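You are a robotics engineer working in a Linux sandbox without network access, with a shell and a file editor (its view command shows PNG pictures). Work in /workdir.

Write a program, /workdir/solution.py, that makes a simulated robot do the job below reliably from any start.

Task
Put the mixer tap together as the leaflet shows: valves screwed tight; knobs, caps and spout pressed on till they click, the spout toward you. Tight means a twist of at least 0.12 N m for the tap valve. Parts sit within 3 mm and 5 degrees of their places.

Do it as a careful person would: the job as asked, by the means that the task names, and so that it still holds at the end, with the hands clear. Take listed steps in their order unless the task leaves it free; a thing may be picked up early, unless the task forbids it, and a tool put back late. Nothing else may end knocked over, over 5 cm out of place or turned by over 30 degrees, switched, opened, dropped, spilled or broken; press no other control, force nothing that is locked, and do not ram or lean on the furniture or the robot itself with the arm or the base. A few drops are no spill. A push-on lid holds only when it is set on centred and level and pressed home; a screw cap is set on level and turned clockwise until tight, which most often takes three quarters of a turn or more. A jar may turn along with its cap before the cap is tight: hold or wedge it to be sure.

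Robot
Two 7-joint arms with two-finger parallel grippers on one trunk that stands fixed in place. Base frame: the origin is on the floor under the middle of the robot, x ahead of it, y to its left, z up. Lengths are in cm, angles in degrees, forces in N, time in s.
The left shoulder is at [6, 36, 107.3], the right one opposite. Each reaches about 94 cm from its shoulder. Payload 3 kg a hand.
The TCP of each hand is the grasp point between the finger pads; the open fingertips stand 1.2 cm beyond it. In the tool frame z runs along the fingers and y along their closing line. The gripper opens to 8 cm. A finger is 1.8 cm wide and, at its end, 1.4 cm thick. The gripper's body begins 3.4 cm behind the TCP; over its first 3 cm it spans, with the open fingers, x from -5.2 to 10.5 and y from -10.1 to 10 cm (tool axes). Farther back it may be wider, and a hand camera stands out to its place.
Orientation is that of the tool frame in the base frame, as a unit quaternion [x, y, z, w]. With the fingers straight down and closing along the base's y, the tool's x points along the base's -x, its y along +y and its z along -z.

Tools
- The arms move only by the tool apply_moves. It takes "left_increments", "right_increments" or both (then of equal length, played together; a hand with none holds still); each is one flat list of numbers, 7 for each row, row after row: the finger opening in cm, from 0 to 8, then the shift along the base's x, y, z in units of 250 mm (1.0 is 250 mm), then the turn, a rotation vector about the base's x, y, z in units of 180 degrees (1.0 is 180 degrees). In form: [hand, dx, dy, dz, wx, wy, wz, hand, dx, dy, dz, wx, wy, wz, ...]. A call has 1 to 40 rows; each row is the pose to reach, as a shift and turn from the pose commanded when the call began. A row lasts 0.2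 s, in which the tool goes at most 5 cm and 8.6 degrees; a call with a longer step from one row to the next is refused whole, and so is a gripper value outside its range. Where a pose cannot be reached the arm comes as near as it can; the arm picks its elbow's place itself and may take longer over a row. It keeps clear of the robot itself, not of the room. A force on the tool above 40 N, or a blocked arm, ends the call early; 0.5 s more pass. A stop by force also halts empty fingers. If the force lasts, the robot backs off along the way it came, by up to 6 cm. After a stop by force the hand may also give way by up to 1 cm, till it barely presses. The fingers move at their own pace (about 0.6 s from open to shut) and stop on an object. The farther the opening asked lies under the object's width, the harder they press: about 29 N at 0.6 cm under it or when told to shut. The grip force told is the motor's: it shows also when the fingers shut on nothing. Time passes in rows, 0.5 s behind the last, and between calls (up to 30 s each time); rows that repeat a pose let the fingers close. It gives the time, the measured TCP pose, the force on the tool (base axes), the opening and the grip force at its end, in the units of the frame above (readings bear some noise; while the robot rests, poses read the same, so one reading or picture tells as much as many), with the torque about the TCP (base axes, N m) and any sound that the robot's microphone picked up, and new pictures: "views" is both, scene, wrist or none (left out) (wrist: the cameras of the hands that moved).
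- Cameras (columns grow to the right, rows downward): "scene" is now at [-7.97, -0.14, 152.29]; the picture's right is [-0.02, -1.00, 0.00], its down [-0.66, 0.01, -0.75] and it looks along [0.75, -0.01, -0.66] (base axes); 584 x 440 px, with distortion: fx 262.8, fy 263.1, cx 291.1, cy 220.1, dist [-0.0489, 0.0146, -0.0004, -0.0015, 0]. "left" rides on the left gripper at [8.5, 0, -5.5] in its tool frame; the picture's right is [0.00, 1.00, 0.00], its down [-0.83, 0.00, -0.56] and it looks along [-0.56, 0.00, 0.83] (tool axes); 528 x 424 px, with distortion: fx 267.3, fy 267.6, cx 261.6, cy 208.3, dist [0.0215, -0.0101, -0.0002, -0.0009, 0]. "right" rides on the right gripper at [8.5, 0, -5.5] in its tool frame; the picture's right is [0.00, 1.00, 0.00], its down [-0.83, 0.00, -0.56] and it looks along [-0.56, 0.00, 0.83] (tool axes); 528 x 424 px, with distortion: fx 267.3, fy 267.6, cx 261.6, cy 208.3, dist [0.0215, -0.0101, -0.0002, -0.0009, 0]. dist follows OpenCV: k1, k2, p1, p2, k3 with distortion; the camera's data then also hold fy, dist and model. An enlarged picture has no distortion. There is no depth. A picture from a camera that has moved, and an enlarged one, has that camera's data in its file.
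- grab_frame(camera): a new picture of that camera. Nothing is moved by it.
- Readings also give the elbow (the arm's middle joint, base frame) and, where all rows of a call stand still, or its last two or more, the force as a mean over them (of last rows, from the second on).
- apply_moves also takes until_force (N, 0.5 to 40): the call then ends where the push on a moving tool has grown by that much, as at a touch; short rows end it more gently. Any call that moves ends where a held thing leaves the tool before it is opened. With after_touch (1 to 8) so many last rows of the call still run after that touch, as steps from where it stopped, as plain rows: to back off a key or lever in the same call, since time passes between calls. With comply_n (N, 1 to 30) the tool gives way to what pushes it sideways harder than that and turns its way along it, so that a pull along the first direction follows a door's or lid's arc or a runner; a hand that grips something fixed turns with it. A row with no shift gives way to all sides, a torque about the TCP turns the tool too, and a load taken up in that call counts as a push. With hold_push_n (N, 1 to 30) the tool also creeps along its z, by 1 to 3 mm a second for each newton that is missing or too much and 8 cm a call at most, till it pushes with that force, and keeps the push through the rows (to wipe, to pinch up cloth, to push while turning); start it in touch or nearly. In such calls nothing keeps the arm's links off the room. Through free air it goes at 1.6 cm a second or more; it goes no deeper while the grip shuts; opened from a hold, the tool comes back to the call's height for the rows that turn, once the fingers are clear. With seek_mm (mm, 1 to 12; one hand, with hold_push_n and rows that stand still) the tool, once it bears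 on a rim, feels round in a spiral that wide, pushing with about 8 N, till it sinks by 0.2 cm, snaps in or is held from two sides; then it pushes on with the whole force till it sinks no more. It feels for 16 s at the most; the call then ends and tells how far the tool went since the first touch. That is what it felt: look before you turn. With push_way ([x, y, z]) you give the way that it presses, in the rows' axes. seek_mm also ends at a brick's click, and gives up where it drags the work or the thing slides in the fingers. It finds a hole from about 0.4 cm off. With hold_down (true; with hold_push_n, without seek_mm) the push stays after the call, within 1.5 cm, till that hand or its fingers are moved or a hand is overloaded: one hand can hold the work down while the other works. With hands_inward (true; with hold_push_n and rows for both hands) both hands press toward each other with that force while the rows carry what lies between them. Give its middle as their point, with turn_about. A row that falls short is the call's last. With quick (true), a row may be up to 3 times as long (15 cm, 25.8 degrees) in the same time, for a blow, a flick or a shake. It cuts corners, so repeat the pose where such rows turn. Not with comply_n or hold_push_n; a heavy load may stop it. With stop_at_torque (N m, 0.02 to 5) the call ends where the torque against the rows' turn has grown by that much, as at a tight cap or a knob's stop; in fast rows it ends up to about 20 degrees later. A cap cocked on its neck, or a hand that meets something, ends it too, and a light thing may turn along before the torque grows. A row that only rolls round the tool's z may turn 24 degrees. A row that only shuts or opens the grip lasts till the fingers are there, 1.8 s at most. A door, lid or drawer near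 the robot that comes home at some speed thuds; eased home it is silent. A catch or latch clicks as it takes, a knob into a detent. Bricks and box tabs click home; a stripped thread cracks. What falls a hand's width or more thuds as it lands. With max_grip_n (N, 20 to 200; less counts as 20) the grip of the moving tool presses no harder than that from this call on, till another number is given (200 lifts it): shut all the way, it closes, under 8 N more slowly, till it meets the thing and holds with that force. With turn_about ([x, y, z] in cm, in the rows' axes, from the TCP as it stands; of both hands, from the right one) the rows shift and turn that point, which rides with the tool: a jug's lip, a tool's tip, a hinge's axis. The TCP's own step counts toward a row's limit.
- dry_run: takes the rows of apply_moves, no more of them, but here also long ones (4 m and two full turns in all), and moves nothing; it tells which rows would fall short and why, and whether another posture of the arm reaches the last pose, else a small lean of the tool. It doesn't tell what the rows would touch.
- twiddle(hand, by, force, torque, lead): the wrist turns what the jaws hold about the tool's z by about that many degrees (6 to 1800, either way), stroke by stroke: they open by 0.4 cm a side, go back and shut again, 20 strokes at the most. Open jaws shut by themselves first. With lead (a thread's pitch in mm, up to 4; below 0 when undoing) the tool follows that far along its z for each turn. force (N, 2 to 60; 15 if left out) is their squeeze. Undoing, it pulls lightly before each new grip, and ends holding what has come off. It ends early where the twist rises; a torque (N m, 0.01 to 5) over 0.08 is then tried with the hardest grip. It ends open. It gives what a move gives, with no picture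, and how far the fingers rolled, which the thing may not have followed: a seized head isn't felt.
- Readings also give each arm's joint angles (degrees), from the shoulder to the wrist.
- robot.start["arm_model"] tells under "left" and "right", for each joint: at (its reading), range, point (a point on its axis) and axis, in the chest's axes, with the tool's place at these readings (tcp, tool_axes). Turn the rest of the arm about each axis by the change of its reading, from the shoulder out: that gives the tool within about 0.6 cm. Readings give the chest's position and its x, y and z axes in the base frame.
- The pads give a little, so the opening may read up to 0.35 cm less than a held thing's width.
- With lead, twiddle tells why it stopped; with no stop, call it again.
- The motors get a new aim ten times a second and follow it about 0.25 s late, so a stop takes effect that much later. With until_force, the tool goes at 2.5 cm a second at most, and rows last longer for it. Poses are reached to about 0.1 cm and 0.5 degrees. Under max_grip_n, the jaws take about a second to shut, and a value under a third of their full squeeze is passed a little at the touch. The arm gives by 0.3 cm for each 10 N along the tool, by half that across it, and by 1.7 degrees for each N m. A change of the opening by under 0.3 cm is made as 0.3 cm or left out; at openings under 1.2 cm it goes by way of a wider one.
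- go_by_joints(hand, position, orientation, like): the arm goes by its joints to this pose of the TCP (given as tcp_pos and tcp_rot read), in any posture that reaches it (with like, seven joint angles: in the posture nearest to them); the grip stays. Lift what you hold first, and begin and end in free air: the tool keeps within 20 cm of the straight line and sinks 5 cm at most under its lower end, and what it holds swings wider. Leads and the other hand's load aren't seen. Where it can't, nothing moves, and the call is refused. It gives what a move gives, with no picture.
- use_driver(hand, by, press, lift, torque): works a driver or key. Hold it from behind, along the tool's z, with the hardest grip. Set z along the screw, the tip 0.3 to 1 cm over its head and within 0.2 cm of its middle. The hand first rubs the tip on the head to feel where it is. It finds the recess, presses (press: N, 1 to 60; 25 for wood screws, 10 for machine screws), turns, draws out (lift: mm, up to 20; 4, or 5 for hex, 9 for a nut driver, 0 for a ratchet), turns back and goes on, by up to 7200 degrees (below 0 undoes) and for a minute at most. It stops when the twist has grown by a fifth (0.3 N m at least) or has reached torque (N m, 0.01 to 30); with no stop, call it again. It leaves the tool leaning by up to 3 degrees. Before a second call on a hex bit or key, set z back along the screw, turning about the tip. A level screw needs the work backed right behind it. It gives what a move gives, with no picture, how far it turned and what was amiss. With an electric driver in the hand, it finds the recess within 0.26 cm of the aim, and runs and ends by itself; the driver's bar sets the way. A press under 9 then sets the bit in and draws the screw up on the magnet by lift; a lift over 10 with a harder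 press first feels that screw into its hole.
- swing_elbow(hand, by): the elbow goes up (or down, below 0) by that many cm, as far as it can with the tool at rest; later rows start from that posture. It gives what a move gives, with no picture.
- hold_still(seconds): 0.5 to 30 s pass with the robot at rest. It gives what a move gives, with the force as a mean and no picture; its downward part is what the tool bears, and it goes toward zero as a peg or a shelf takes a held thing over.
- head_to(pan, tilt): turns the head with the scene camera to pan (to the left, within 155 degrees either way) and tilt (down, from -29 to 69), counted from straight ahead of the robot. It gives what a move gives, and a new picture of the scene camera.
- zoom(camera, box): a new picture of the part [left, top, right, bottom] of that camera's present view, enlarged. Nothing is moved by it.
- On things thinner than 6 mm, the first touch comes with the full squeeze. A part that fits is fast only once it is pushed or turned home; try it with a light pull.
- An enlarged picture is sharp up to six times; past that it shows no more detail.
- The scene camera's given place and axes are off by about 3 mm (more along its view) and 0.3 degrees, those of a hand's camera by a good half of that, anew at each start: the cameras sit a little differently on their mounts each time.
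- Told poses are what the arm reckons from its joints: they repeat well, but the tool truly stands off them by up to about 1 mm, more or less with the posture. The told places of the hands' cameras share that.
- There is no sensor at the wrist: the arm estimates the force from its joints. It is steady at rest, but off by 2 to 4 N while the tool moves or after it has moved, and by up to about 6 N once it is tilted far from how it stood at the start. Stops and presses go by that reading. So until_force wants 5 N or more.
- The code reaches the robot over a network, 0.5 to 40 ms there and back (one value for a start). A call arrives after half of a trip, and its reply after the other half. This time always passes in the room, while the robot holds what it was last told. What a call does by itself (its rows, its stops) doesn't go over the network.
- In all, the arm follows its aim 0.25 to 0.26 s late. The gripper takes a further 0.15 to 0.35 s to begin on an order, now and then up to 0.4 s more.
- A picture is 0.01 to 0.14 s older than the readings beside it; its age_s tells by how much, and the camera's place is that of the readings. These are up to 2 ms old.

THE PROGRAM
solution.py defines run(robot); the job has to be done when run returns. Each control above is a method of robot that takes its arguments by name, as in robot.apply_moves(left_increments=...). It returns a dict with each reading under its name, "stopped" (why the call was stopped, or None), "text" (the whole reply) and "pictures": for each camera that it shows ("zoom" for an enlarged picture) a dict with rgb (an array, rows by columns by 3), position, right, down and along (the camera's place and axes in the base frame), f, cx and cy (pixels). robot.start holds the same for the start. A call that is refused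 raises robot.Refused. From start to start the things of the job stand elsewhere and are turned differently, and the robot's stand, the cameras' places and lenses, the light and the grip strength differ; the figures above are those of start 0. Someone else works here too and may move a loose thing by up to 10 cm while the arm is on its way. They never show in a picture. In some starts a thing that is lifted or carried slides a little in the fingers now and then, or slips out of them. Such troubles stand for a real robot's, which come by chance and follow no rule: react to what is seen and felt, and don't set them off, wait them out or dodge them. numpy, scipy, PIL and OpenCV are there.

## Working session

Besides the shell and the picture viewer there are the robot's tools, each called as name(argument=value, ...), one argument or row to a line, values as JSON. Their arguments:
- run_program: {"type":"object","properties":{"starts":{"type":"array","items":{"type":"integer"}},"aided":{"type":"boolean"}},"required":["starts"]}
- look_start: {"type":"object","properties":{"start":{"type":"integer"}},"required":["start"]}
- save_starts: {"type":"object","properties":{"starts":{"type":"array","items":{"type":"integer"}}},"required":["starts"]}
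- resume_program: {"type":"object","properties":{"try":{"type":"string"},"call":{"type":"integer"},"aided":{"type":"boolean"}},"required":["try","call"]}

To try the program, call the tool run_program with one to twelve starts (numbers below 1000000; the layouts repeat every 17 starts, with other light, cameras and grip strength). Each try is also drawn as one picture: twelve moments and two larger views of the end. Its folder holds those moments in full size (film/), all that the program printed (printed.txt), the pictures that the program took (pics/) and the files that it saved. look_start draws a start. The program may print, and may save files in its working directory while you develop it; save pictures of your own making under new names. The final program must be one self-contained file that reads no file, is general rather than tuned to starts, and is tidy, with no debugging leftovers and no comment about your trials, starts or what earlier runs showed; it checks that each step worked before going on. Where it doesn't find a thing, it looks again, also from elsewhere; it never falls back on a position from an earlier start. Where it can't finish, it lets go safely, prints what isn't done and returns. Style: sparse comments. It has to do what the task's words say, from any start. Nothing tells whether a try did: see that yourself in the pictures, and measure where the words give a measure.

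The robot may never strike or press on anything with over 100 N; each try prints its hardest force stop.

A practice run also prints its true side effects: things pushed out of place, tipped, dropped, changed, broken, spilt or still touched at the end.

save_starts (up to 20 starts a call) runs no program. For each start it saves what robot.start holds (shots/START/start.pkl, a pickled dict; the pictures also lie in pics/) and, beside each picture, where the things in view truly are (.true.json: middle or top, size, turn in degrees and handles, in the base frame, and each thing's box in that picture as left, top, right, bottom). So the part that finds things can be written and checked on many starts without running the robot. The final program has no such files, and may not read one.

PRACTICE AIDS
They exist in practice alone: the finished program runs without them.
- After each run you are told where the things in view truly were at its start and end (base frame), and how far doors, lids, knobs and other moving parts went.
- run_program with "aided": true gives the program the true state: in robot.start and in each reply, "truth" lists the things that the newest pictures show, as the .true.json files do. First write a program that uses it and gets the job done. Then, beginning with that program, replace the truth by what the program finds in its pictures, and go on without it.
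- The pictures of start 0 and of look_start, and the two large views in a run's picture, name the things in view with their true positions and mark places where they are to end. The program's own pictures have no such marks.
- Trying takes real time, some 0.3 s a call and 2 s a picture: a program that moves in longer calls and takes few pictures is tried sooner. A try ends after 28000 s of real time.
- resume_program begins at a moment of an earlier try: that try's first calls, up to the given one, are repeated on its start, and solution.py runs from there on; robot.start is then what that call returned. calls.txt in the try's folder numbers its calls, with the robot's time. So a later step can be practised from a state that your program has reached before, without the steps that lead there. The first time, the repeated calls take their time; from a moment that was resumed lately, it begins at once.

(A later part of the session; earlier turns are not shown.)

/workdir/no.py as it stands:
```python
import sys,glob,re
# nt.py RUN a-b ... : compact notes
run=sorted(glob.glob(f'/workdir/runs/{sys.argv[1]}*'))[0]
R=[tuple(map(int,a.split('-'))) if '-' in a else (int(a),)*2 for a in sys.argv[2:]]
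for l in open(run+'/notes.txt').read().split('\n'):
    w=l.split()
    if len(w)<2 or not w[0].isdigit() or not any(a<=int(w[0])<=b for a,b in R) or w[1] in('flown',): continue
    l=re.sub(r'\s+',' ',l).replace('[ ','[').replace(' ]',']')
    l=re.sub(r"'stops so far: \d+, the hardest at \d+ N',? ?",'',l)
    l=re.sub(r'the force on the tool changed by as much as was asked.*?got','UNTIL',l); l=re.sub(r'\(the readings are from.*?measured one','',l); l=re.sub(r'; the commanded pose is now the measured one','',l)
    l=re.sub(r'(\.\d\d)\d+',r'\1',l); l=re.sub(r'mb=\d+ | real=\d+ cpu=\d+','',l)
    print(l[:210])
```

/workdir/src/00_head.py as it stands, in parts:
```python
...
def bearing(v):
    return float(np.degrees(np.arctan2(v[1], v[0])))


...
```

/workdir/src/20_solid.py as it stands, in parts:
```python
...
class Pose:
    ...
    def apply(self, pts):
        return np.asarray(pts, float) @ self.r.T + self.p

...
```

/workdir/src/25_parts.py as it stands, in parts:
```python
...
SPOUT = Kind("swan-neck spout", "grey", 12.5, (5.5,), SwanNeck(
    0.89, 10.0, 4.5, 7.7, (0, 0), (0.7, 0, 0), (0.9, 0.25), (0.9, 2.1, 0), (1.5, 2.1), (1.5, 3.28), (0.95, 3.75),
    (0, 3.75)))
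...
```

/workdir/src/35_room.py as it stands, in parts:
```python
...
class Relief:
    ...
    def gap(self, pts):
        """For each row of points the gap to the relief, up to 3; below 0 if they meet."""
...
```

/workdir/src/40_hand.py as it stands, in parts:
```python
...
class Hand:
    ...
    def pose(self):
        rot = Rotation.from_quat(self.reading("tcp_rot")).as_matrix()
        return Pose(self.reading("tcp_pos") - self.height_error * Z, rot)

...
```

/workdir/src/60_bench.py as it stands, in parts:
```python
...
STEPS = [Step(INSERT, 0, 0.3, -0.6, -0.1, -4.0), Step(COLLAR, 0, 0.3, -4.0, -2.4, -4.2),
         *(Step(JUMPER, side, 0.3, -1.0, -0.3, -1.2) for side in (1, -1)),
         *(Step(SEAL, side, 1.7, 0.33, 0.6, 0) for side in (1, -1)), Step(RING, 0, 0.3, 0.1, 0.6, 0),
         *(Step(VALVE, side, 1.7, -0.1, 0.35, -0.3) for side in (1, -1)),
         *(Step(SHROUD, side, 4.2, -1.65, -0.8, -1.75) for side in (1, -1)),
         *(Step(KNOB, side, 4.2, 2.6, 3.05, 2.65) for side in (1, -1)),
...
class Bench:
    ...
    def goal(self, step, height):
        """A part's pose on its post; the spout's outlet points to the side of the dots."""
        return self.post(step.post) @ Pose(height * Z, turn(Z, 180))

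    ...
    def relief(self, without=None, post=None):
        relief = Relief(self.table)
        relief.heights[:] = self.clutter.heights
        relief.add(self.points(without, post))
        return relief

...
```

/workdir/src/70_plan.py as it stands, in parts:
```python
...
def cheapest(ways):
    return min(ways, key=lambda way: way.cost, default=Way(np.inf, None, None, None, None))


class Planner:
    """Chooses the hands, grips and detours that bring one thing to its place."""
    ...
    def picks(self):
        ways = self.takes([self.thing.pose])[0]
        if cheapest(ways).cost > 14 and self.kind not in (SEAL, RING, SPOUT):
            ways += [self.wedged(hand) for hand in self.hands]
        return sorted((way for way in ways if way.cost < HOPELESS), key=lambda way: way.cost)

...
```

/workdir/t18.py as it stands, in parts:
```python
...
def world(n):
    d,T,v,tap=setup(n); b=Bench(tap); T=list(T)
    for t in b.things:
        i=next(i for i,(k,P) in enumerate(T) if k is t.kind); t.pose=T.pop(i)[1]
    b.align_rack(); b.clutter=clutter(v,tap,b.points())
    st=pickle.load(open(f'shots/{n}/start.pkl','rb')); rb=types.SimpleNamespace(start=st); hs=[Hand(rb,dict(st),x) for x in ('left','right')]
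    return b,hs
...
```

View /workdir/tmp/a.png

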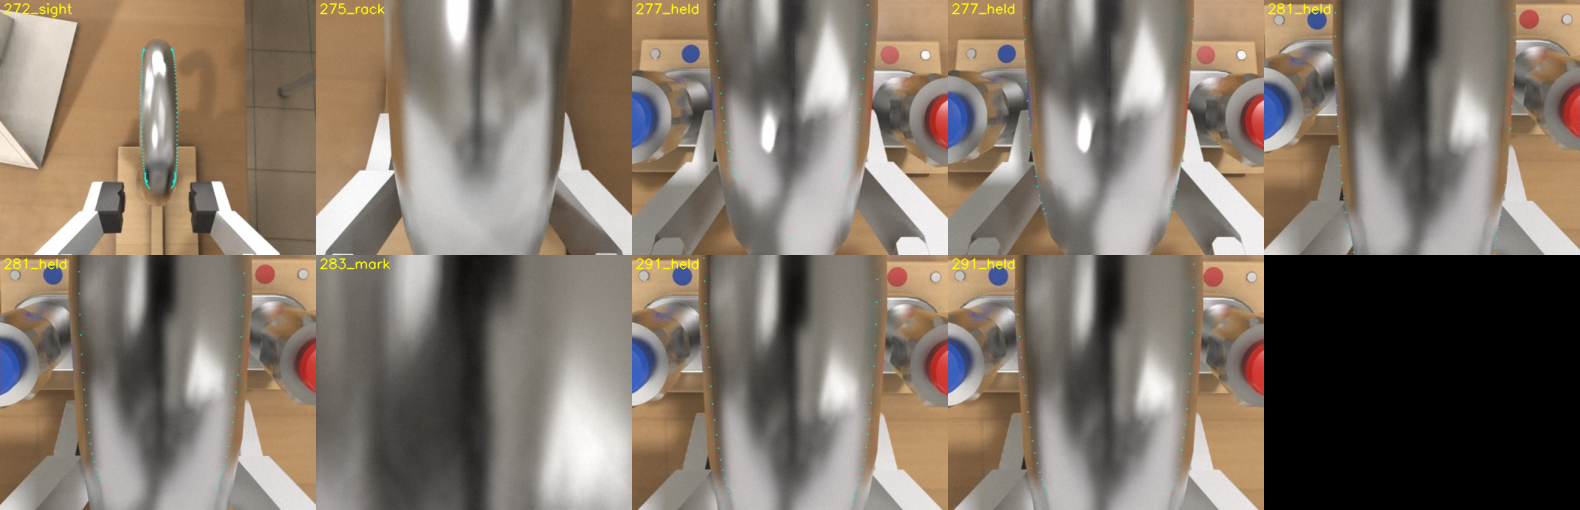

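```bash
cd /workdir && for f in runs/02[789]*/notes.txt runs/03[1569]*/notes.txt runs/047*/notes.txt; do echo "== $f $(grep -h 'plan swan' $f | sed 's/q=.*//' | cut -d' ' -f5- | tr '\n' ';') $(grep -A40 'plan swan' $f | grep -h 'onward\|slid' | cut -d' ' -f2-4 | tr '\n' ';')"; grep -h "held swan" $f | head -2 | sed 's/  */ /g' | cut -c1-190; done 2>/dev/null | grep -v "txt  $" | cut -c1-200 | sed 's/held swan-neck spout//; s/runs.//; s/.notes.txt//'
```

```text
== 027_start1 7.507 left 0.0 False t=866 real=765 cpu=141; onward fit 7.355;
231  1.78 [ 0.698 0. 12.622] 0.62 [ 0.705 0.019 12.62 ] [-0.001 -0.001 -1. ] 0.617 [ 0.73 0.023 12.557] [-0.001 -0.002 -1. ] TRUE d[-3.06 3.04 5.98] tilt 0
== 027_start8 0.645 right 0.0 False t=815 real=736 cpu=118; onward fit 0.529;
224  1.76 [ 0.779 0. 12.688] 0.589 [ 0.8 0.039 12.686] [-0.006 -0.003 -1. ] 0.593 [ 0.826 0.045 12.632] [-0.008 -0.004 -1. ] TRUE d[-4.23 -0.14 5.98] tilt 1
== 028_start17 10.1 ('right', 15.999999999999995, False) ;0.6 ('left', 0.0, False) ; onward set down;onward fit 0.61;
235  1.76 [ 3.976 0. 12.016] 0.603 [ 3.997 0.03 12.016] [-0.276 -0.001 -0.961] 0.603 [ 4.004 0.033 12.014] [-0.279 -0.002 -0.96 ] TRUE d[-0.1 0.1 0.04] tilt 0 x [-0.962 -
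243  1.76 [ 0.703 0. 12.678] 0.576 [ 0.756 0.011 12.68 ] [-0.007 0. -1. ] 0.589 [ 0.778 0.014 12.708] [-0.016 -0. -1. ] TRUE d[-0.01 0.01 -0.23] tilt 1 x [ 1. -0.002 -0.0
== 028_start19 10.3 ('right', 15.999999999999995, False) ;0.699 ('left', 0.0, False) ; onward set down;onward fit 0.704;
253  1.77 [ 4.05 0. 11.962] 0.577 [ 4.05 0.064 11.96 ] [-0.274 -0.004 -0.962] 0.606 [ 4.072 0.074 11.816] [-0.269 -0.007 -0.963] TRUE d[-0.2 0.01 0.17] tilt 1 x [-0.833 -
261  1.77 [ 0.69 0. 12.687] 0.505 [ 0.72 -0.04 12.69] [-0.007 0.004 -1. ] 0.515 [ 0.725 -0.048 12.747] [-0.016 0.006 -1. ] TRUE d[-0.03 0.11 -0.05] tilt 1 x [ 1. -0.004 0
== 028_start20 3.469 ('right', 0.0, False) ; onward fit 0.458;
242  1.79 [ 0.693 0. 12.689] 0.563 [ 0.671 -0.063 12.686] [-0.003 0.004 -1. ] 0.579 [ 0.73 -0.075 12.585] [-0.008 0.006 -1. ] TRUE d[ 0.03 -0.16 0.19] tilt 1 x [-0.003 -1
== 031_start22 10.09 ('right', 15.999999999999995, False) ;0.598 ('left', 0.0, False) ; onward set down;onward fit 0.598;slid [ 0.967;
319  1.76 [ 4.088 0. 11.983] 0.53 [ 4.135 -0.011 11.979] [-0.289 -0.002 -0.957] 0.566 [ 4.183 -0.023 11.777] [-0.289 0.001 -0.957] TRUE d[-0.15 0.05 0.18] tilt 0 x [-0.96
331  1.78 [ 0.644 0. 12.713] 0.146 [ 0.598 0.007 12.714] [ 0.014 0.003 -1. ] 0.513 [ 1.609 0.011 12.919] [-0.069 0.003 -0.998] TRUE d[ 0.58 0.02 -0.28] tilt 3 x [ 1. -0.0
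== 031_start23 10.089 ('right', 15.999999999999995, False) ; onward set down;onward set down;onward set down;
332  1.77 [ 4.032 0. 11.974] 0.19 [ 4.255 0.004 11.974] [-0.264 0.003 -0.965] 0.188 [ 3.195 0.01 11.869] [-0.079 -0.001 -0.997] TRUE d[ 0.09 -1.13 1.9 ] tilt 6 x [-0.83 -
336  1.77 [ 4.255 0.004 11.974] 0.201 [ 4.263 0.006 11.974] [-0.263 0.003 -0.965] 0.171 [ 3.287 0.013 11.616] [-0.089 -0.003 -0.996] TRUE d[ 0.21 -1.04 1.98] tilt 7 x [-0
== 031_start7 2.039 ('right', 7.999999999999981, False) ; onward fit 0.553;onward fit 0.553;onward fit 0.553;onward fit 0.553;onward fit 0.553;onward fit 0.553;
== 031_start9 2.796 ('right', 7.999999999999981, False) ; onward fit 0.853;
304  1.79 [ 2.371 0. 12.446] 0.556 [ 2.427 0.013 12.443] [-0.143 -0.002 -0.99 ] 0.607 [ 2.486 0.016 12.245] [-0.141 -0.001 -0.99 ] TRUE d[ 0.15 -0.05 0.28] tilt 0 x [ 0.9
== 035_start10 5.767 ('left', 45.0, False) ; onward fit 0.691;
285  1.75 [-5.631 0. 5.914] 0.549 [-5.736 -0.001 5.912] [ 0.699 0.002 -0.715] 0.483 [-5.55 -0.01 5.848] [ 0.702 0.001 -0.712] TRUE d[-0.25 0.27 0.08] tilt 1 x [-0.501 0.5
289  1.75 [-5.736 -0.001 5.912] 0.55 [-5.722 -0.002 5.911] [ 0.698 0.002 -0.716] 0.475 [-5.577 -0.01 5.862] [ 0.701 0.002 -0.713] TRUE d[-0.24 0.25 0.12] tilt 1 x [-0.507
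== 035_start11 1.832 ('right', 7.999999999999981, False) ; onward fit 0.484;
330  1.78 [-0.953 0. 12.629] 0.637 [-0.936 -0.048 12.626] [ 0.134 0.004 -0.991] 0.654 [-0.861 -0.052 12.498] [ 0.13 0.005 -0.991] TRUE d[ 0.05 -0.01 0.14] tilt 1 x [ 0.99
== 035_start12 10.924 ('right', 25.000000000000004, False) ;0.698 ('left', 0.0, False) ; onward set down;slid [-0.887 -0.519;onward fit 0.7;
317  1.77 [ 5.974 0. 11.285] 0.366 [ 6.423 0.002 11.285] [-0.417 -0.001 -0.909] 0.599 [ 6.84 -0.002 10.714] [-0.5 -0.001 -0.866] TRUE d[ 0.08 -0.02 -0.02] tilt 4 x [-0.78
330  1.76 [ 0.601 0. 12.889] 0.503 [ 0.654 -0.023 12.89 ] [-0.003 0.002 -1. ] 0.518 [ 0.685 -0.029 12.92 ] [-0.016 0.003 -1. ] TRUE d[0.01 0.03 0.04] tilt 1 x [1. 0.002 0
== 035_start14 7.309 ('left', 0.0, False) ; onward fit 7.302;
280  1.77 [ 0.623 0. 12.705] 0.577 [ 0.646 -0.036 12.702] [-0.002 0.001 -1. ] 0.606 [ 0.715 -0.047 12.506] [-0. 0.004 -1. ] TRUE d[ 0.14 -0.03 0.32] tilt 1 x [ 0.7 -0.714
== 035_start21 11.126 ('right', 25.000000000000004, False) ;0.598 ('left', 0.0, False) ; onward set down;slid [-0.171 -0.006;onward fit 0.601;
305  1.76 [ 5.887 0. 11.3 ] 0.476 [ 5.913 -0.004 11.297] [-0.432 -0.002 -0.902] 0.537 [ 5.942 -0.006 11.015] [-0.427 0. -0.904] TRUE d[-0.24 0.06 0.33] tilt 0 x [-0.904 -
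318  1.76 [ 0.621 0. 12.639] 0.537 [ 0.644 -0.025 12.64 ] [-0.005 0.003 -1. ] 0.543 [ 0.695 -0.03 12.643] [-0.02 0.004 -1. ] TRUE d[-0.03 0.11 -0.11] tilt 1 x [ 1. -0.006
== 035_start7 2.225 ('right', 7.999999999999981, False) ; onward fit 0.553;
371  1.78 [-1.069 0. 12.859] 0.601 [-0.944 -0.097 12.859] [ 0.149 0.008 -0.989] 0.617 [-0.867 -0.109 12.754] [ 0.143 0.009 -0.99 ] TRUE d[0.05 0.07 0.17] tilt 1 x [ 0.991
== 036_start13 7.319 ('left', 0.0, False) ; onward fit 7.301;
253  1.77 [ 0.728 0. 12.918] 0.577 [ 0.751 -0.006 12.914] [-0.014 0.001 -1. ] 0.599 [ 0.855 -0.008 12.779] [-0.028 0.001 -1. ] TRUE d[ 0.05 -0.08 0.1 ] tilt 1 x [ 0.711 -
== 036_start15 8.03 ('left', 7.999999999999981, False) ; onward fit 6.687;
273  1.78 [ 2.402 0. 12.516] 0.579 [ 2.396 0.025 12.512] [-0.139 -0. -0.99 ] 0.608 [ 2.444 0.034 12.329] [-0.135 -0.002 -0.991] TRUE d[ 0.14 -0.13 0.21] tilt 0 x [ 0.695 
== 036_start16 10.877 ('right', 15.999999999999995, False) ;0.699 ('left', 0.0, False) ; onward set down;slid [-0.202 -0.102;onward fit 0.701;
262  1.79 [ 4.13 0. 12.002] 0.538 [ 4.242 0.013 11.999] [-0.287 0.001 -0.958] 0.596 [ 4.289 0.014 11.744] [-0.284 -0.001 -0.959] TRUE d[-0.2 -0.17 0.16] tilt 0 x [-0.83 -
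275  1.79 [ 0.73 0. 12.709] 0.535 [ 0.709 -0.126 12.71 ] [ 0.003 0.008 -1. ] 0.579 [ 0.737 -0.156 12.72 ] [-0.007 0.014 -1. ] TRUE d[-0. 0.07 -0.2 ] tilt 1 x [1. 0. 0.002
== 036_start27 5.999 ('left', 45.0, False) ; onward fit 0.696;
280  1.74 [-5.677 0. 5.957] 0.576 [-5.651 -0.007 5.955] [ 0.694 -0.002 -0.72 ] 0.596 [-5.665 -0.01 5.942] [ 0.695 -0.002 -0.719] TRUE d[-0.1 0.17 0.13] tilt 1 x [-0.501 0
== 036_start6 10.124 ('right', 15.999999999999995, False) ;0.599 ('left', 0.0, False) ; onward set down;onward fit 0.599;
269  1.77 [ 4.225 0. 12.225] 0.482 [ 4.307 0. 12.222] [-0.28 -0.002 -0.96 ] 0.525 [ 4.334 -0.017 12.019] [-0.273 0. -0.962] TRUE d[-0.2 0.11 0.25] tilt 1 x [-0.962 -0.002
281  1.77 [ 0.635 0. 12.621] 0.571 [ 0.664 0.026 12.623] [ 0.002 -0. -1. ] 0.587 [ 0.633 0.029 12.758] [-0.006 0.001 -1. ] TRUE d[ 0.03 -0.08 0.1 ] tilt 1 x [ 1. -0.008 0
== 039_start34 10.04 ('right', 7.999999999999981, False) ;0.698 ('left', 0.0, False) ; onward set down;slid [-0.223 -0.017;onward fit 0.711;
296  1.78 [ 2.345 0. 12.301] 0.485 [ 2.346 0.076 12.301] [-0.121 -0.005 -0.993] 0.585 [ 2.521 0.096 12.101] [-0.149 -0.008 -0.989] TRUE d[-0.02 0.1 0.07] tilt 1 x [-0.86 
309  1.78 [ 0.696 0. 12.62 ] 0.518 [ 0.709 0.035 12.621] [-0.009 -0.003 -1. ] 0.523 [ 0.727 0.04 12.631] [-0.015 -0.003 -1. ] TRUE d[0.07 0.02 0.01] tilt 1 x [ 1. -0.006 
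== 039_start35 7.321 ('left', 0.0, False) ; onward fit 7.305;
252  1.77 [ 0.768 0. 12.614] 0.583 [ 0.796 -0.01 12.61 ] [-0.006 0. -1. ] 0.605 [ 0.859 -0.013 12.448] [-0.006 0.001 -1. ] TRUE d[ 0.1 -0.08 0.24] tilt 1 x [ 0.707 -0.707
== 039_start36 10.289 ('right', 15.999999999999995, False) ;0.698 ('left', 0.0, False) ; onward set down;slid [-0.144 -0.148;onward fit 0.699;slid [0.176 0.101;
288  1.79 [ 4.125 0. 11.95 ] 0.486 [ 4.108 -0.031 11.946] [-0.281 0.001 -0.96 ] 0.6 [ 4.268 -0.055 11.731] [-0.308 0.005 -0.951] TRUE d[-0.06 -0.13 0.06] tilt 2 x [-0.83 
301  1.79 [ 0.693 0. 12.659] 0.435 [ 0.584 -0.068 12.659] [-0.017 0.002 -1. ] 0.553 [ 0.868 -0.102 12.559] [-0.082 0.009 -0.997] TRUE d[-0.15 -0.04 -0.2 ] tilt 4 x [ 1. -
== 039_start37 3.063 ('right', 0.0, False) ; onward fit 0.569;
283  1.77 [ 0.617 0. 12.619] 0.594 [ 0.639 -0.004 12.616] [-0.002 -0. -1. ] 0.608 [ 0.707 -0.001 12.468] [-0.005 -0.001 -1. ] TRUE d[-0.07 -0.12 0.25] tilt 0 x [-0. -1. -
== 039_start39 10.113 ('right', 15.999999999999995, False) ;0.598 ('left', 0.0, False) ; onward set down;slid [-0.217 -0.082;onward fit 0.596;
322  1.76 [ 4.096 0. 12.092] 0.477 [ 4.107 -0.049 12.091] [-0.268 0.002 -0.964] 0.583 [ 4.252 -0.082 11.854] [-0.29 0.007 -0.957] TRUE d[-0.14 -0.11 0.2 ] tilt 1 x [-0.96
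335  1.76 [ 0.722 0. 12.608] 0.549 [ 0.737 -0.042 12.609] [-0.015 0.003 -1. ] 0.559 [ 0.79 -0.048 12.586] [-0.028 0.004 -1. ] TRUE d[-0.04 -0.03 0.05] tilt 1 x [ 1. 0.002
== 047_start25 0.526 ('right', 0.0, False) ; onward fit 0.509;
278  1.76 [ 0.665 0. 12.601] 0.558 [ 0.665 0.028 12.598] [-0.004 -0.001 -1. ] 0.571 [ 0.715 0.033 12.466] [-0.004 -0.002 -1. ] TRUE d[0.11 0.02 0.12] tilt 0 x [ 1. -0.004
== 047_start38 11.08 ('right', 25.000000000000004, False) ;0.599 ('left', 0.0, False) ; onward set down;slid [-0.173 -0.073;onward fit 0.596;
273  1.77 [ 5.852 0. 11.232] 0.436 [ 5.869 -0.053 11.23 ] [-0.435 0. -0.9 ] 0.5 [ 5.907 -0.073 10.943] [-0.433 0.006 -0.901] TRUE d[-0.22 -0.15 0.22] tilt 1 x [-0.906 0.0
286  1.77 [ 0.666 0. 12.732] 0.502 [ 0.726 0.01 12.734] [-0.008 -0. -1. ] 0.513 [ 0.727 0.011 12.779] [-0.014 0. -1. ] TRUE d[ 0.06 -0.01 -0.05] tilt 1 x [ 1. -0.012 -0.0
== 047_start44 5.63 ('left', 45.0, False) ; onward fit 0.68;slid [-1.614 ;onward fit 0.031;slid [-0.264 ;onward fit 0.028;onward fit 0.026;
277  1.77 [-5.707 0. 5.958] 0.463 [-5.766 -0.001 5.957] [ 0.703 0.001 -0.711] 0.524 [-4.566 -0.003 8.017] [ 0.482 0.001 -0.876] TRUE d[ 0.25 -0.44 0.21] tilt 1 x [-0.503 
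281  1.77 [-4.566 0. 8.017] 0.43 [-4.681 -0.001 8.016] [ 0.48 0. -0.877] 0.573 [-4.44 -0.002 8.555] [ 0.476 0. -0.879] TRUE d[ 0.23 -0.33 0.14] tilt 17 x [-0.616 0.621 0.
== 047_start45 1.883 ('right', 7.999999999999981, False) ; onward fit 0.494;
279  1.77 [-1.016 0. 12.678] 0.614 [-0.98 0.074 12.673] [ 0.144 -0.005 -0.99 ] 0.623 [-0.942 0.084 12.57 ] [ 0.147 -0.007 -0.989] TRUE d[ 0.1 -0.03 0.3 ] tilt 0 x [ 0.991
== 047_start60 2.871 ('right', 7.999999999999981, False) ; onward fit 0.667;slid [ 0.353;
313  1.77 [ 2.406 0. 12.414] 0.518 [ 2.641 0.057 12.412] [-0.141 -0. -0.99 ] 0.612 [ 2.725 0.092 12.147] [-0.141 -0.008 -0.99 ] TRUE d[ 0.27 -0.03 0.3 ] tilt 1 x [ 0.99 0
```

```bash
cd /workdir; cat t18.py; cat src/30_arm.py src/35_room.py
```

```text
from t16 import *
import types
note=lambda *a,**k:None
def world(n):
    d,T,v,tap=setup(n); b=Bench(tap); T=list(T)
    for t in b.things:
        i=next(i for i,(k,P) in enumerate(T) if k is t.kind); t.pose=T.pop(i)[1]
    b.align_rack(); b.clutter=clutter(v,tap,b.points())
    st=pickle.load(open(f'shots/{n}/start.pkl','rb')); rb=types.SimpleNamespace(start=st); hs=[Hand(rb,dict(st),x) for x in ('left','right')]
    return b,hs
if __name__=='__main__':
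  for n in [int(a) for a in sys.argv[1:]]:
    b,hs=world(n); out=[]; t0=time.time()
    for s in STEPS:
        c=[(Planner(b,hs,s,t),t) for t in b.things if t.kind is s.kind and t.loose]; c=[(p.begin(),p,t) for p,t in c]; w,p,t=min(c,key=lambda x:x[0].cost)
        txt=f'{s.kind.name.split()[-1][:4]}:{w.cost:.0f}'
        if w.hand:
            o=p.onward(w.hand,w.grip); txt+=f'{w.hand.name[0]}{w.grip.tilt:.0f}'+{'fit':'','hand over':'H','set down':'R',None:'?'}[o.action]
            if o.action=='hand over':
                t.held=w.grip.pose.inverse(); w.hand.load=t; m=p.meetings(w.hand,o); w.hand.load=None; t.held=None; txt+=f'{len(m)}'
        out.append(txt); t.step=s; t.pose=b.goal(s,s.home)
    print(n,' '.join(out),round(time.time()-t0),flush=True)
# ---------------------------------------------------------------- kinematics

UNDERSIDE = 6.2 * unit(np.vstack([-Z, circle(1, 7) - 1.7 * Z, circle(1, 12) - 0.6 * Z, circle(1, 14)]))


def spin(axes, radians):
    """Rotation matrices about unit axes, for arrays of either."""
    k = np.cross(np.eye(3), np.asarray(axes, float)[..., None, :])
    a = np.asarray(radians, float)[..., None, None]
    return np.eye(3) + np.sin(a) * k + (1 - np.cos(a)) * (k @ k)


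def swing(a, b):
    """The shortest rotation that takes direction a to direction b."""
    axis = np.cross(a, b)
    return turn(unit(axis) if norm(axis) > 1e-9 else frame(a)[:, 0], angle(a, b))


def twist(first, second):
    """The roll about the tool's z between two orientations."""
    return bearing((swing(first[:, 2], second[:, 2]) @ first).T @ second[:, 0])


class Arm:
    """Forward and inverse kinematics of one arm, for many poses at once."""

    def __init__(self, start, name):
        model = start["arm_model"][name]
        chest, origin = np.array(start["chest axes"], float), np.array(start["chest position"], float)
        self.home = np.array(model["at"], float)
        self.points = origin + np.array(model["point"]) @ chest
        self.axes = unit(np.array(model["axis"]) @ chest)
        self.tcp = origin + np.array(model["tcp"]) @ chest
        self.tool = Rotation.from_matrix((np.array(model["tool_axes"]) @ chest).T).as_matrix()
        self.shoulder = self.points[1]
        self.inward = -np.sign(self.shoulder[1] * self.axes[5, 1])
        self.low, self.high = (np.array(model["range"], float) + [5, -5]).T
        self.low[3] = 34

    def forward(self, q):
        steps = spin(self.axes, np.radians(q - self.home))
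        rot, shift = np.tile(np.eye(3), (len(q), 1, 1)), np.zeros((len(q), 3))
        points, axes = [], []
        for i in range(7):
            points.append(rot @ self.points[i] + shift)
            axes.append(rot @ self.axes[i])
            rot = rot @ steps[:, i]
            shift = points[-1] - rot @ self.points[i]
        return rot @ self.tcp + shift, rot @ self.tool, np.stack(points, 1), np.stack(axes, 1)

    def guess(self, pos, rot):
        wrist = pos - 20 * rot[:, :, 2] - self.shoulder
        q = np.tile([0.0, 20, 0, 95, 0, 65, 0], (len(pos), 1))
        q[:, 0] = np.degrees(np.arctan2(wrist[:, 1], wrist[:, 0])) * self.axes[0, 2]
        _, now, _, axes = self.forward(q)
        bent = spin(unit(np.cross(now[:, :, 2], rot[:, :, 2])),
                    np.arccos(np.clip((now[:, :, 2] * rot[:, :, 2]).sum(1), -1, 1))) @ now
        roll = np.degrees(np.arctan2((np.cross(bent[:, :, 0], rot[:, :, 0]) * rot[:, :, 2]).sum(1),
                                     (bent[:, :, 0] * rot[:, :, 0]).sum(1)))
        middle = (self.low[6] + self.high[6]) / 2
        q[:, 6] = middle + wrap(roll * np.sign((axes[:, 6] * now[:, :, 2]).sum(1)) - middle)
        return q

    def solve(self, pos, rot, q=None):
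        """Joint angles for each pose, and whether the pose is reached."""
        q = np.clip(self.guess(pos, rot) if q is None else q, self.low, self.high)
        for i in range(36):
            now, tool, points, axes = self.forward(q)
            miss = np.hstack([(pos - now) / 30,
                              Rotation.from_matrix(rot @ tool.transpose(0, 2, 1)).as_rotvec()])
            jac = np.concatenate([np.cross(axes, now[:, None] - points) / 30, axes], 2)
            free = np.ones_like(q)
            rest = np.radians(q) * [0, 0, -0.3, 0, -0.05, 0, 0] * (i < 24)
            for _ in range(2):
                j = jac * free[..., None]
                left = miss - np.einsum("nj,njk->nk", rest, j)
                gram = j.transpose(0, 2, 1) @ j + 1e-3 * np.eye(6)
                step = rest * free + (j @ np.linalg.solve(gram, left[..., None]))[..., 0]
                free = free * ~(((q <= self.low) & (step < 0)) | ((q >= self.high) & (step > 0)))
            step /= np.maximum(1, np.abs(step).max(1, keepdims=True) / 0.35)
            q = np.clip(q + np.degrees(step), self.low, self.high)
        return q, np.abs(miss).max(1) < 0.002

    def overreach(self, pos, rot):
        """By how much each pose lies beyond the stretched arm."""
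        flange, axis = pos - 20.7 * rot[:, :, 2] - self.shoulder, rot[:, :, 2]
        along = (flange * axis).sum(1)
        return np.hypot(along, np.linalg.norm(flange - along[:, None] * axis, axis=1) - 8.8) - 71.6

    def within_reach(self, pose, lowest):
        """The pose, lowered and drawn in as far as it takes to reach it."""
        spots = pose.p - np.outer(np.arange(0, max(pose.p[2] - lowest, 0) + 0.01, 0.5), Z)
        over = self.overreach(spots, np.tile(pose.r, (len(spots), 1, 1)))
        k = np.argmax(over <= max(over.min(), -1.5))
        return Pose(spots[k] - 1.2 * max(over[k], 0) * unit((pose.p - self.shoulder) * [1, 1, 0]), pose.r)

    def links(self, q):
        """Points along the middle of the wrist and the forearm, then in the housing on its inner side."""
        tcp, tool, points, axes = self.forward(q)
        elbow, wrist, flange = points[:, 3], points[:, 5], tcp - 20.7 * tool[:, :, 2]
        forearm = [wrist + s * (elbow - wrist) + out * self.inward * axes[:, 5]
                   for s, out in ((0, 0), (0.2, 0), (0.4, 0), (0.7, 0), (0, 7), (0.2, 6), (0.4, 3))]
        return np.stack([flange, (flange + wrist) / 2] + forearm, 1)

    def room(self, q, relief, shift=0 * Z):
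        return relief.gap((self.links(q)[:, :, None] + UNDERSIDE + shift).reshape(len(q), -1, 3))

    def roll_between(self, q0, q1):
        """The tool's roll, with its winding, on the way from one posture to another."""
        tools = self.forward(np.linspace(q0, q1, 9))[1]
        summed = sum(twist(a, b) for a, b in zip(tools, tools[1:]))
        return summed + wrap(twist(tools[0], tools[-1]) - summed)
# ---------------------------------------------------------------- clearance

class Gripper(Blocks):
    """The hand as boxes in the tool's axes, for a given opening."""
    FINGER = [((-0.9, 0, -0.6), (0.9, 1.42, 1.2)), ((-1, 0.6, -1.6), (1, 2.0, -0.6)),
              ((-1.1, 0.6, -3.4), (1.1, 2.7, -1.6))]
    PALM = [((-2.0, -10.2, -5), (2.0, 10.2, -3.4)), ((-2.7, -10.4, -10), (2.7, 10.4, -5)),
            ((-5.2, -1.65, -8.6), (-2.7, 1.65, -3.95)), ((6.9, -1.4, -7.7), (10.5, 1.4, -4.0)),
            ((2.7, -0.8, -10), (7.5, 0.8, -7))]
    WRIST = [((-4.5, -2.6, -26), (4.5, 2.6, -10)), ((-3.2, -11, -17), (3.2, 11, -10))]

    def __init__(self, opening):
        right = np.array(self.FINGER) + opening / 2 * Y
        self.fingers = np.vstack([right, np.sort(right * [1, -1, 1], axis=1)])
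        super().__init__(np.vstack([self.fingers, self.PALM[:2]]) + [[-0.03], [0.03]])

    def skin(self):
        return np.vstack([box_skin(self.fingers, 0.7), PALM_SKIN])


def box_gap(boxes, pts):
    low, high = np.asarray(boxes, float).transpose(1, 0, 2)[:, :, None]
    return float(np.linalg.norm(np.maximum(np.maximum(low - pts, pts - high), 0), axis=2).min())


def palm_gap(tool, pts):
    return box_gap(Gripper.PALM + Gripper.WRIST, tool.local(pts))


def box_skin(boxes, spacing):
    out = []
    for low, high in np.asarray(boxes, float):
        counts = np.ceil((high - low) / spacing).astype(int)
        cells = np.array(list(itertools.product(*[range(c + 1) for c in counts]))) / counts
        out.append(low + (high - low) * cells[((cells == 0) | (cells == 1)).any(1)])
    return np.vstack(out)


PALM_SKIN = np.vstack([box_skin(Gripper.PALM, 1.0), box_skin(Gripper.WRIST, 2.0)])
FINE_FINGERS = box_skin(Gripper(0.01).fingers, 0.5)
FINE_SKIN = np.vstack([FINE_FINGERS, box_skin(Gripper.PALM, 0.45), box_skin(Gripper.WRIST, 1.5)])
FINE_SPREAD = np.pad(np.sign(FINE_FINGERS) * Y, ((0, len(FINE_SKIN) - len(FINE_FINGERS)), (0, 0)))


def cramp(room):
    """The cost of working with so little room."""
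    return np.interp(room, [-2, -0.01, 0, 0.25, 0.5, 0.75, 1, 1.5, 2, 3], [400, 100, 40, 14, 6, 3, 1.6, 0.6, 0.2, 0])


class Relief:
    """A height map of all that stands on the table, which tells how much room a shape has."""
    CELL, ORIGIN, SIZE = 0.125, np.array([5.0, -85.0]), (1360, 1040)
    GAPS = (0.125, 0.25, 0.375, 0.5, 0.75, 1.0, 1.5, 2.0, 3.0)

    def __init__(self, table):
        self.table = table
        self.heights = np.zeros(self.SIZE, np.float32)
        self.layers = None

    def cells(self, pts):
        index = np.round((pts[..., :2] - self.ORIGIN) / self.CELL).astype(int)
        return np.clip(index[..., 1], 0, self.SIZE[0] - 1), np.clip(index[..., 0], 0, self.SIZE[1] - 1)

    def add(self, pts):
        np.maximum.at(self.heights, self.cells(pts), pts[:, 2])
        self.layers = None

    def gap(self, pts):
        """For each row of points the gap to the relief, up to 3; below 0 if they meet."""
        if self.layers is None:
            self.layers = [cv2.morphologyEx(self.heights, cv2.MORPH_CLOSE, np.ones((5, 5), np.uint8))]
            for before, gap in zip((0,) + self.GAPS, self.GAPS):
                size = 2 * round((gap - before) / self.CELL) + 1
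                disc = cv2.getStructuringElement(cv2.MORPH_ELLIPSE, (size, size))
                self.layers.append(cv2.dilate(self.layers[-1], disc) + 0.85 * (gap - before))
        cells, z = self.cells(pts), pts[..., 2]
        depth = np.maximum(np.maximum(self.layers[0][cells], self.table) - z, 0).sum(1)
        gaps = np.where(depth > 0, -0.02 - 0.05 * np.sqrt(depth), 0)
        free = np.flatnonzero(depth == 0)
        for gap, layer in zip(self.GAPS, self.layers[1:]):
            free = free[(z[free] > layer[cells[0][free], cells[1][free]]).all(1)]
            gaps[free] = gap
        return gaps

    def room(self, pos, rot, skin):
        """The gap for each pose of a hand, whose palm also keeps off the table."""
        pts = pos[:, None] + skin @ rot.transpose(0, 2, 1)
        return np.minimum(self.gap(pts), np.where(skin[..., 2] < -3.3, pts[..., 2], np.inf).min(1) - self.table)


def clutter(view, tap, known):
    """A relief of whatever else stands on the table. known: points on the things that are accounted for."""
    relief, cell = Relief(tap.p[2]), 2 * Relief.CELL
    rows, cols = np.indices(np.array(Relief.SIZE) // 2)
    ground = np.dstack([np.dstack([cols, rows]) * cell + Relief.ORIGIN, np.full(rows.shape, relief.table)])

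    def cells(pts):
        return tuple(index // 2 for index in relief.cells(pts))

    def morph(mask, operation, cm):
        size = 2 * round(cm / cell / 2) + 1
        return cv2.morphologyEx(mask, operation, cv2.getStructuringElement(cv2.MORPH_ELLIPSE, (size, size)))

    px = view.project(ground)
    colour = sample(view.log(2.0), px)
    warmth = colour[..., 0] - colour[..., 2]
    warm = warmth > 0.8 * np.median(warmth[cells(tap.apply(grid(12, 25, 0, step=1)))])
    ours, heights = np.zeros(rows.shape, np.uint8), np.zeros(rows.shape, np.float32)
    ours[cells(view.on_level(view.project(known), relief.table))] = 1
    ours = morph(ours, cv2.MORPH_DILATE, 2.5)
    wood = sample(view.paint("wood"), px) > 0.5
    labels = cv2.connectedComponents(morph(ours | (wood & warm), cv2.MORPH_OPEN, 6))[1]
    level = tap.local(ground)[..., :2]
    low, high = np.percentile(level[(labels == max(labels[cells(tap.p)], 1)) & (ours == 0)], [0.4, 99.6], axis=0)
    table = ((level > low + [2, 0]) & (level < high)).all(2).astype(np.uint8)
    shown = morph((sample(view.rgb, px).max(2) > 0).astype(np.uint8), cv2.MORPH_ERODE, 1.5)
    other = morph(morph(1 - (ours | wood), cv2.MORPH_OPEN, 0.5), cv2.MORPH_CLOSE, 4)
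    standing = other & morph(table, cv2.MORPH_ERODE, 5) & shown
    for height in range(2, 30, 2):
        heights[standing > 0] = relief.table + max(height, 6)
        standing &= other[cells(view.on_level(view.project(ground + height * Z), relief.table))]
        if height % 4 == 0 and height > 6:
            standing = morph(standing, cv2.MORPH_ERODE, 1)
    relief.heights = heights.repeat(2, 0).repeat(2, 1)
    return relief
```

```bash
cd /workdir && cat > t24.py <<'E'
from t18 import *
n,si=int(sys.argv[1]),int(sys.argv[2]); b,hs=world(n); s=STEPS[si]
for st in STEPS[:si]:
    t=next(t for t in b.things if t.kind is st.kind and t.loose); t.step=st; t.pose=b.goal(st,st.home)
t=next(t for t in b.things if t.kind is s.kind and t.loose)
for o in b.things:
    if o.loose and o is not t and o.kind is not SPOUT: o.pose=None
print(n,s.kind.name,'tap',b.tap.p,bearing(b.tap.r[:,0])); t0=time.time(); rel=b.relief(t)
for x in (16,13,10,7.5,4,0,-4,-7.5,-10):
    row=''
    for y in range(21,-22,-3):
        t.pose=t.kind.usual_rest+b.tap.apply([x,y,0])
        if rel.gap((t.pose.apply(t.kind.skin)+.2*Z)[None])[0]<.5: row+='  -'; continue
        c=cheapest(Planner(b,hs,s,t).picks()).cost; row+='%3d'%c if c<90 else '  #'
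    print('%5.1f'%x,row,flush=True)
print(time.time()-t0)
E
head -20 t16.py; ls shots | tr '\n' ' '; (timeout 550 python t24.py 7 14 > tmp/m1.txt 2>&1 &) ; timeout 550 python t24.py 10 14 > tmp/m2.txt 2>&1; sleep 5; cat tmp/m1.txt tmp/m2.txt
```

```text
from t12 import *
import os
def setup(n):
    d=pickle.load(open(f'sv/{n}.pkl','rb')); T=true_things(d['truth']); v=panorama(d['scene'])
    f=f'tmp/tap{n}.pkl'
    if os.path.exists(f): p,r,sh=pickle.load(open(f,'rb')); tap=Pose(p,r)
    else:
        tap=find_tap(v); tap=Pose(v.on_level(v.project(tap.p+6*Z),80)-6*Z,tap.r); _,seen=refine([v],TAP,tap,[3,3,0,0,0,3],reaches=(4,3,2))
        H=[View(d[h][0]) for h in ('left','right')]
        _,tap=search(H,TAP,[seen],grid(1.5,1.5,0,step=.1),.1); s,tap=refine(H,TAP,tap,[3,3,0,0,0,3],reaches=(3,2)); sh=tap.p-seen.p
        pickle.dump((tap.p,tap.r,sh),open(f,'wb'))
    v.pos=v.pos+sh; v.screens=[(tap,TAP)]
    return d,T,v,tap
if __name__=='__main__':
  for n in [int(a) for a in sys.argv[1:]] or range(17):
    d,T,v,tap=setup(n); t0=time.time(); spots=tap.apply(grid(22,44,0,step=.39)); out=[]; FF={k:find_parts(v,k,[spots]) for k in dict.fromkeys(KIT)}; ALL=sum(FF.values(),[])
    for k in dict.fromkeys(KIT):
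        F=FF[k]; tr=[P for kk,P in T if kk is k]; s=k.name.split()[-1][:4]+':'
        hit=set()
        for sc,P in F:
0 1 10 11 12 13 14 15 16 2 3 4 5 6 7 8 9 7 blue index cap tap [76.022  4.967 74.   ] -0.1606107133672432
 16.0   5  8 15  #  #  #  #  #  #  #  #  # 61 49  -
 13.0   1  2  6 14 38 57  #  #  #  # 54 20 12 10 20
 10.0   0  0  3  3  5 16 26 26 50 87 18 13  7  6  6
10 blue index cap tap [64.484 20.547 74.   ] -44.9744640851028
 16.0   9  3  1  2  3  6 12 18 20 31 17 17  9  2  2
 13.0   2  1  0  0  0  1  2  3  6 10  3  2  0  0  0
 10.0   0  0  0  0  0  1  3  6  6  6  3  0  0  0  0
  7.5   0  0  0  2  5  7  4  7  3  6 10  1  0  0  0
  4.0   0  0  1  -  -  -  -  -  -  -  -  -  1  0  0
  0.0   0  0  2  -  -  -  -  -  -  -  -  -  3  0  0
 -4.0   0  0  1  -  -  -  -  -  -  -  -  -  1  0  0
 -7.5   0  0  0  1  3  3  2  4  3  3  3  1  0  0  0
-10.0   0  0  0  0  0  0  0  0  0  0  0  0  0  0  0
96.31719875335693
```

```bash
cd /workdir && python no.py 047_start45 108-122 | cut -c1-260; cat tmp/m1.txt; grep -h -B1 -A1 " grip 1.[23].* 3.02" runs/047*/notes.txt | grep -v "^--" | cut -c1-100 | paste - - - | sed 's/  */ /g' | cut -c1-150
```

```text
108 onward set down 9.04
109 plan valve seal 0.56 ('left', 0.0, False) q=[0, -5] t=422
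110 fly right True 3.0 [45. 37. -6. 61. 4. 82. 85.] [-34. -30. 0. 142. 0. 67. 1.]
112 fly left True 3.0 [-34. -30. -0. 142. -0. 68. 1.] [23. 8. -0. 105. -0. 68. -22.]
114 sight valve seal 0.52 [61.12 12.62 73.99] [0.07 -0.00 0.04] [-0. 0. 1.] TRUE d[-0.12 0.07 0.01] tilt 0
115 down [0.05 0.04 0.09] 2.0 [-0.2 2.4 4.4] False
116 event left apply_moves stopped in row 1 (left hand): the force on the tool passed its limit at 40 N  ['stopped in row 1 (left hand): the force on the tool passed its limit at 40 N '] [61.16 12.68 75.19] 3.8
117 grip 1.26 3.02 34.7
118 onward fit 0.21
119 mark 0.50 [0.04 -0.10 0.00]
120 in [] [-0.01 0.07 0.35] 0.35 [2.1 1.6 1.6] TRUE d[-0.08 0.01 0.18] tilt 1
121 after valve seal 0.43 0.86 [0.03 -0.06 -0.03] [-0.01 -0.00 1.] TRUE d[-0.12 0.05 0.06] tilt 0
122 seated True True True
7 blue index cap tap [76.022  4.967 74.   ] -0.1606107133672432
 16.0   5  8 15  #  #  #  #  #  #  #  #  # 61 49  -
 13.0   1  2  6 14 38 57  #  #  #  # 54 20 12 10 20
 10.0   0  0  3  3  5 16 26 26 50 87 18 13  7  6  6
  7.5   0  0  0  5 13 24 45 48  #  # 21 11  2  1  2
  4.0   0  0  1  -  -  -  -  -  -  -  -  -  1  0  1
  0.0   0  0  3  -  -  -  -  -  -  -  -  -  3  0  0
 -4.0   0  0  1  -  -  -  -  -  -  -  -  -  1  0  1
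109 down [-0.036 -0.025 -0.015] 0.75 [ 0.5 -2.6 2.3] False	110 grip 1.24 3.02 39.1	111 onward fit 0.509
118 down [-0.017 0.022 -0.072] 1.0 [ 0. -2. 1.1] False	119 grip 1.24 3.02 39.2	120 onward fit 0.295
95 down [-0.047 0.032 0.045] 1.0 [-0.2 -0.4 2. ] False	96 grip 1.25 3.02 40.9	97 onward set down 8.444
104 down [ 0.056 -0.006 0.115] 3.0 [ 1. -0.2 1.1] False	105 grip 1.25 3.02 41.4	106 onward fit 0.321
117 down [-0.073 -0.058 -0.122] 1.0 [-1.7 -0.6 3. ] False	118 grip 1.25 3.02 41.1	119 onward fit 0.323
126 down [-0.004 0.033 -0.017] 1.0 [-1.9 -1. 1.6] False	127 grip 1.26 3.02 32.8	128 onward fit 0.339
139 down [ 0.047 -0.034 0.074] 0.75 [2.3 1.4 2.4] False	140 grip 1.26 3.02 31.9	141 onward fit 0.349
103 down [ 0.062 0.013 -0.054] 0.75 [-0.4 1.2 3.1] False	104 grip 1.26 3.02 38.7	105 onward fit 0.224
113 down [-0.01 -0.041 0.001] 0.75 [-1.3 -1. 3.2] False	114 grip 1.26 3.02 39.0	115 onward fit 0.264
106 down [-0.022 -0.034 0.027] 0.75 [-1.7 -0.9 1.3] False	107 grip 1.26 3.02 35.0	108 onward set down 9.044
116 event left apply_moves stopped in row 1 (left hand): the force on the tool passed its limit at 4	117 grip 1.26 3.02 34.7	118 onward fit 0.218
130 down [-0.015 0.038 -0.085] 0.75 [ 0. -1.8 2.2] False	131 grip 1.26 3.02 34.9	132 onward fit 0.287
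134 down [ 0.023 -0.031 -0.049] 0.75 [0.2 1.1 0.8] False	135 grip 1.27 3.02 31.1	136 onward fit 0.527
143 down [-0.053 -0.026 0.019] 1.0 [ 0.2 -0.3 0.6] False	144 grip 1.31 3.02 19.6	145 onward fit 0.298
```

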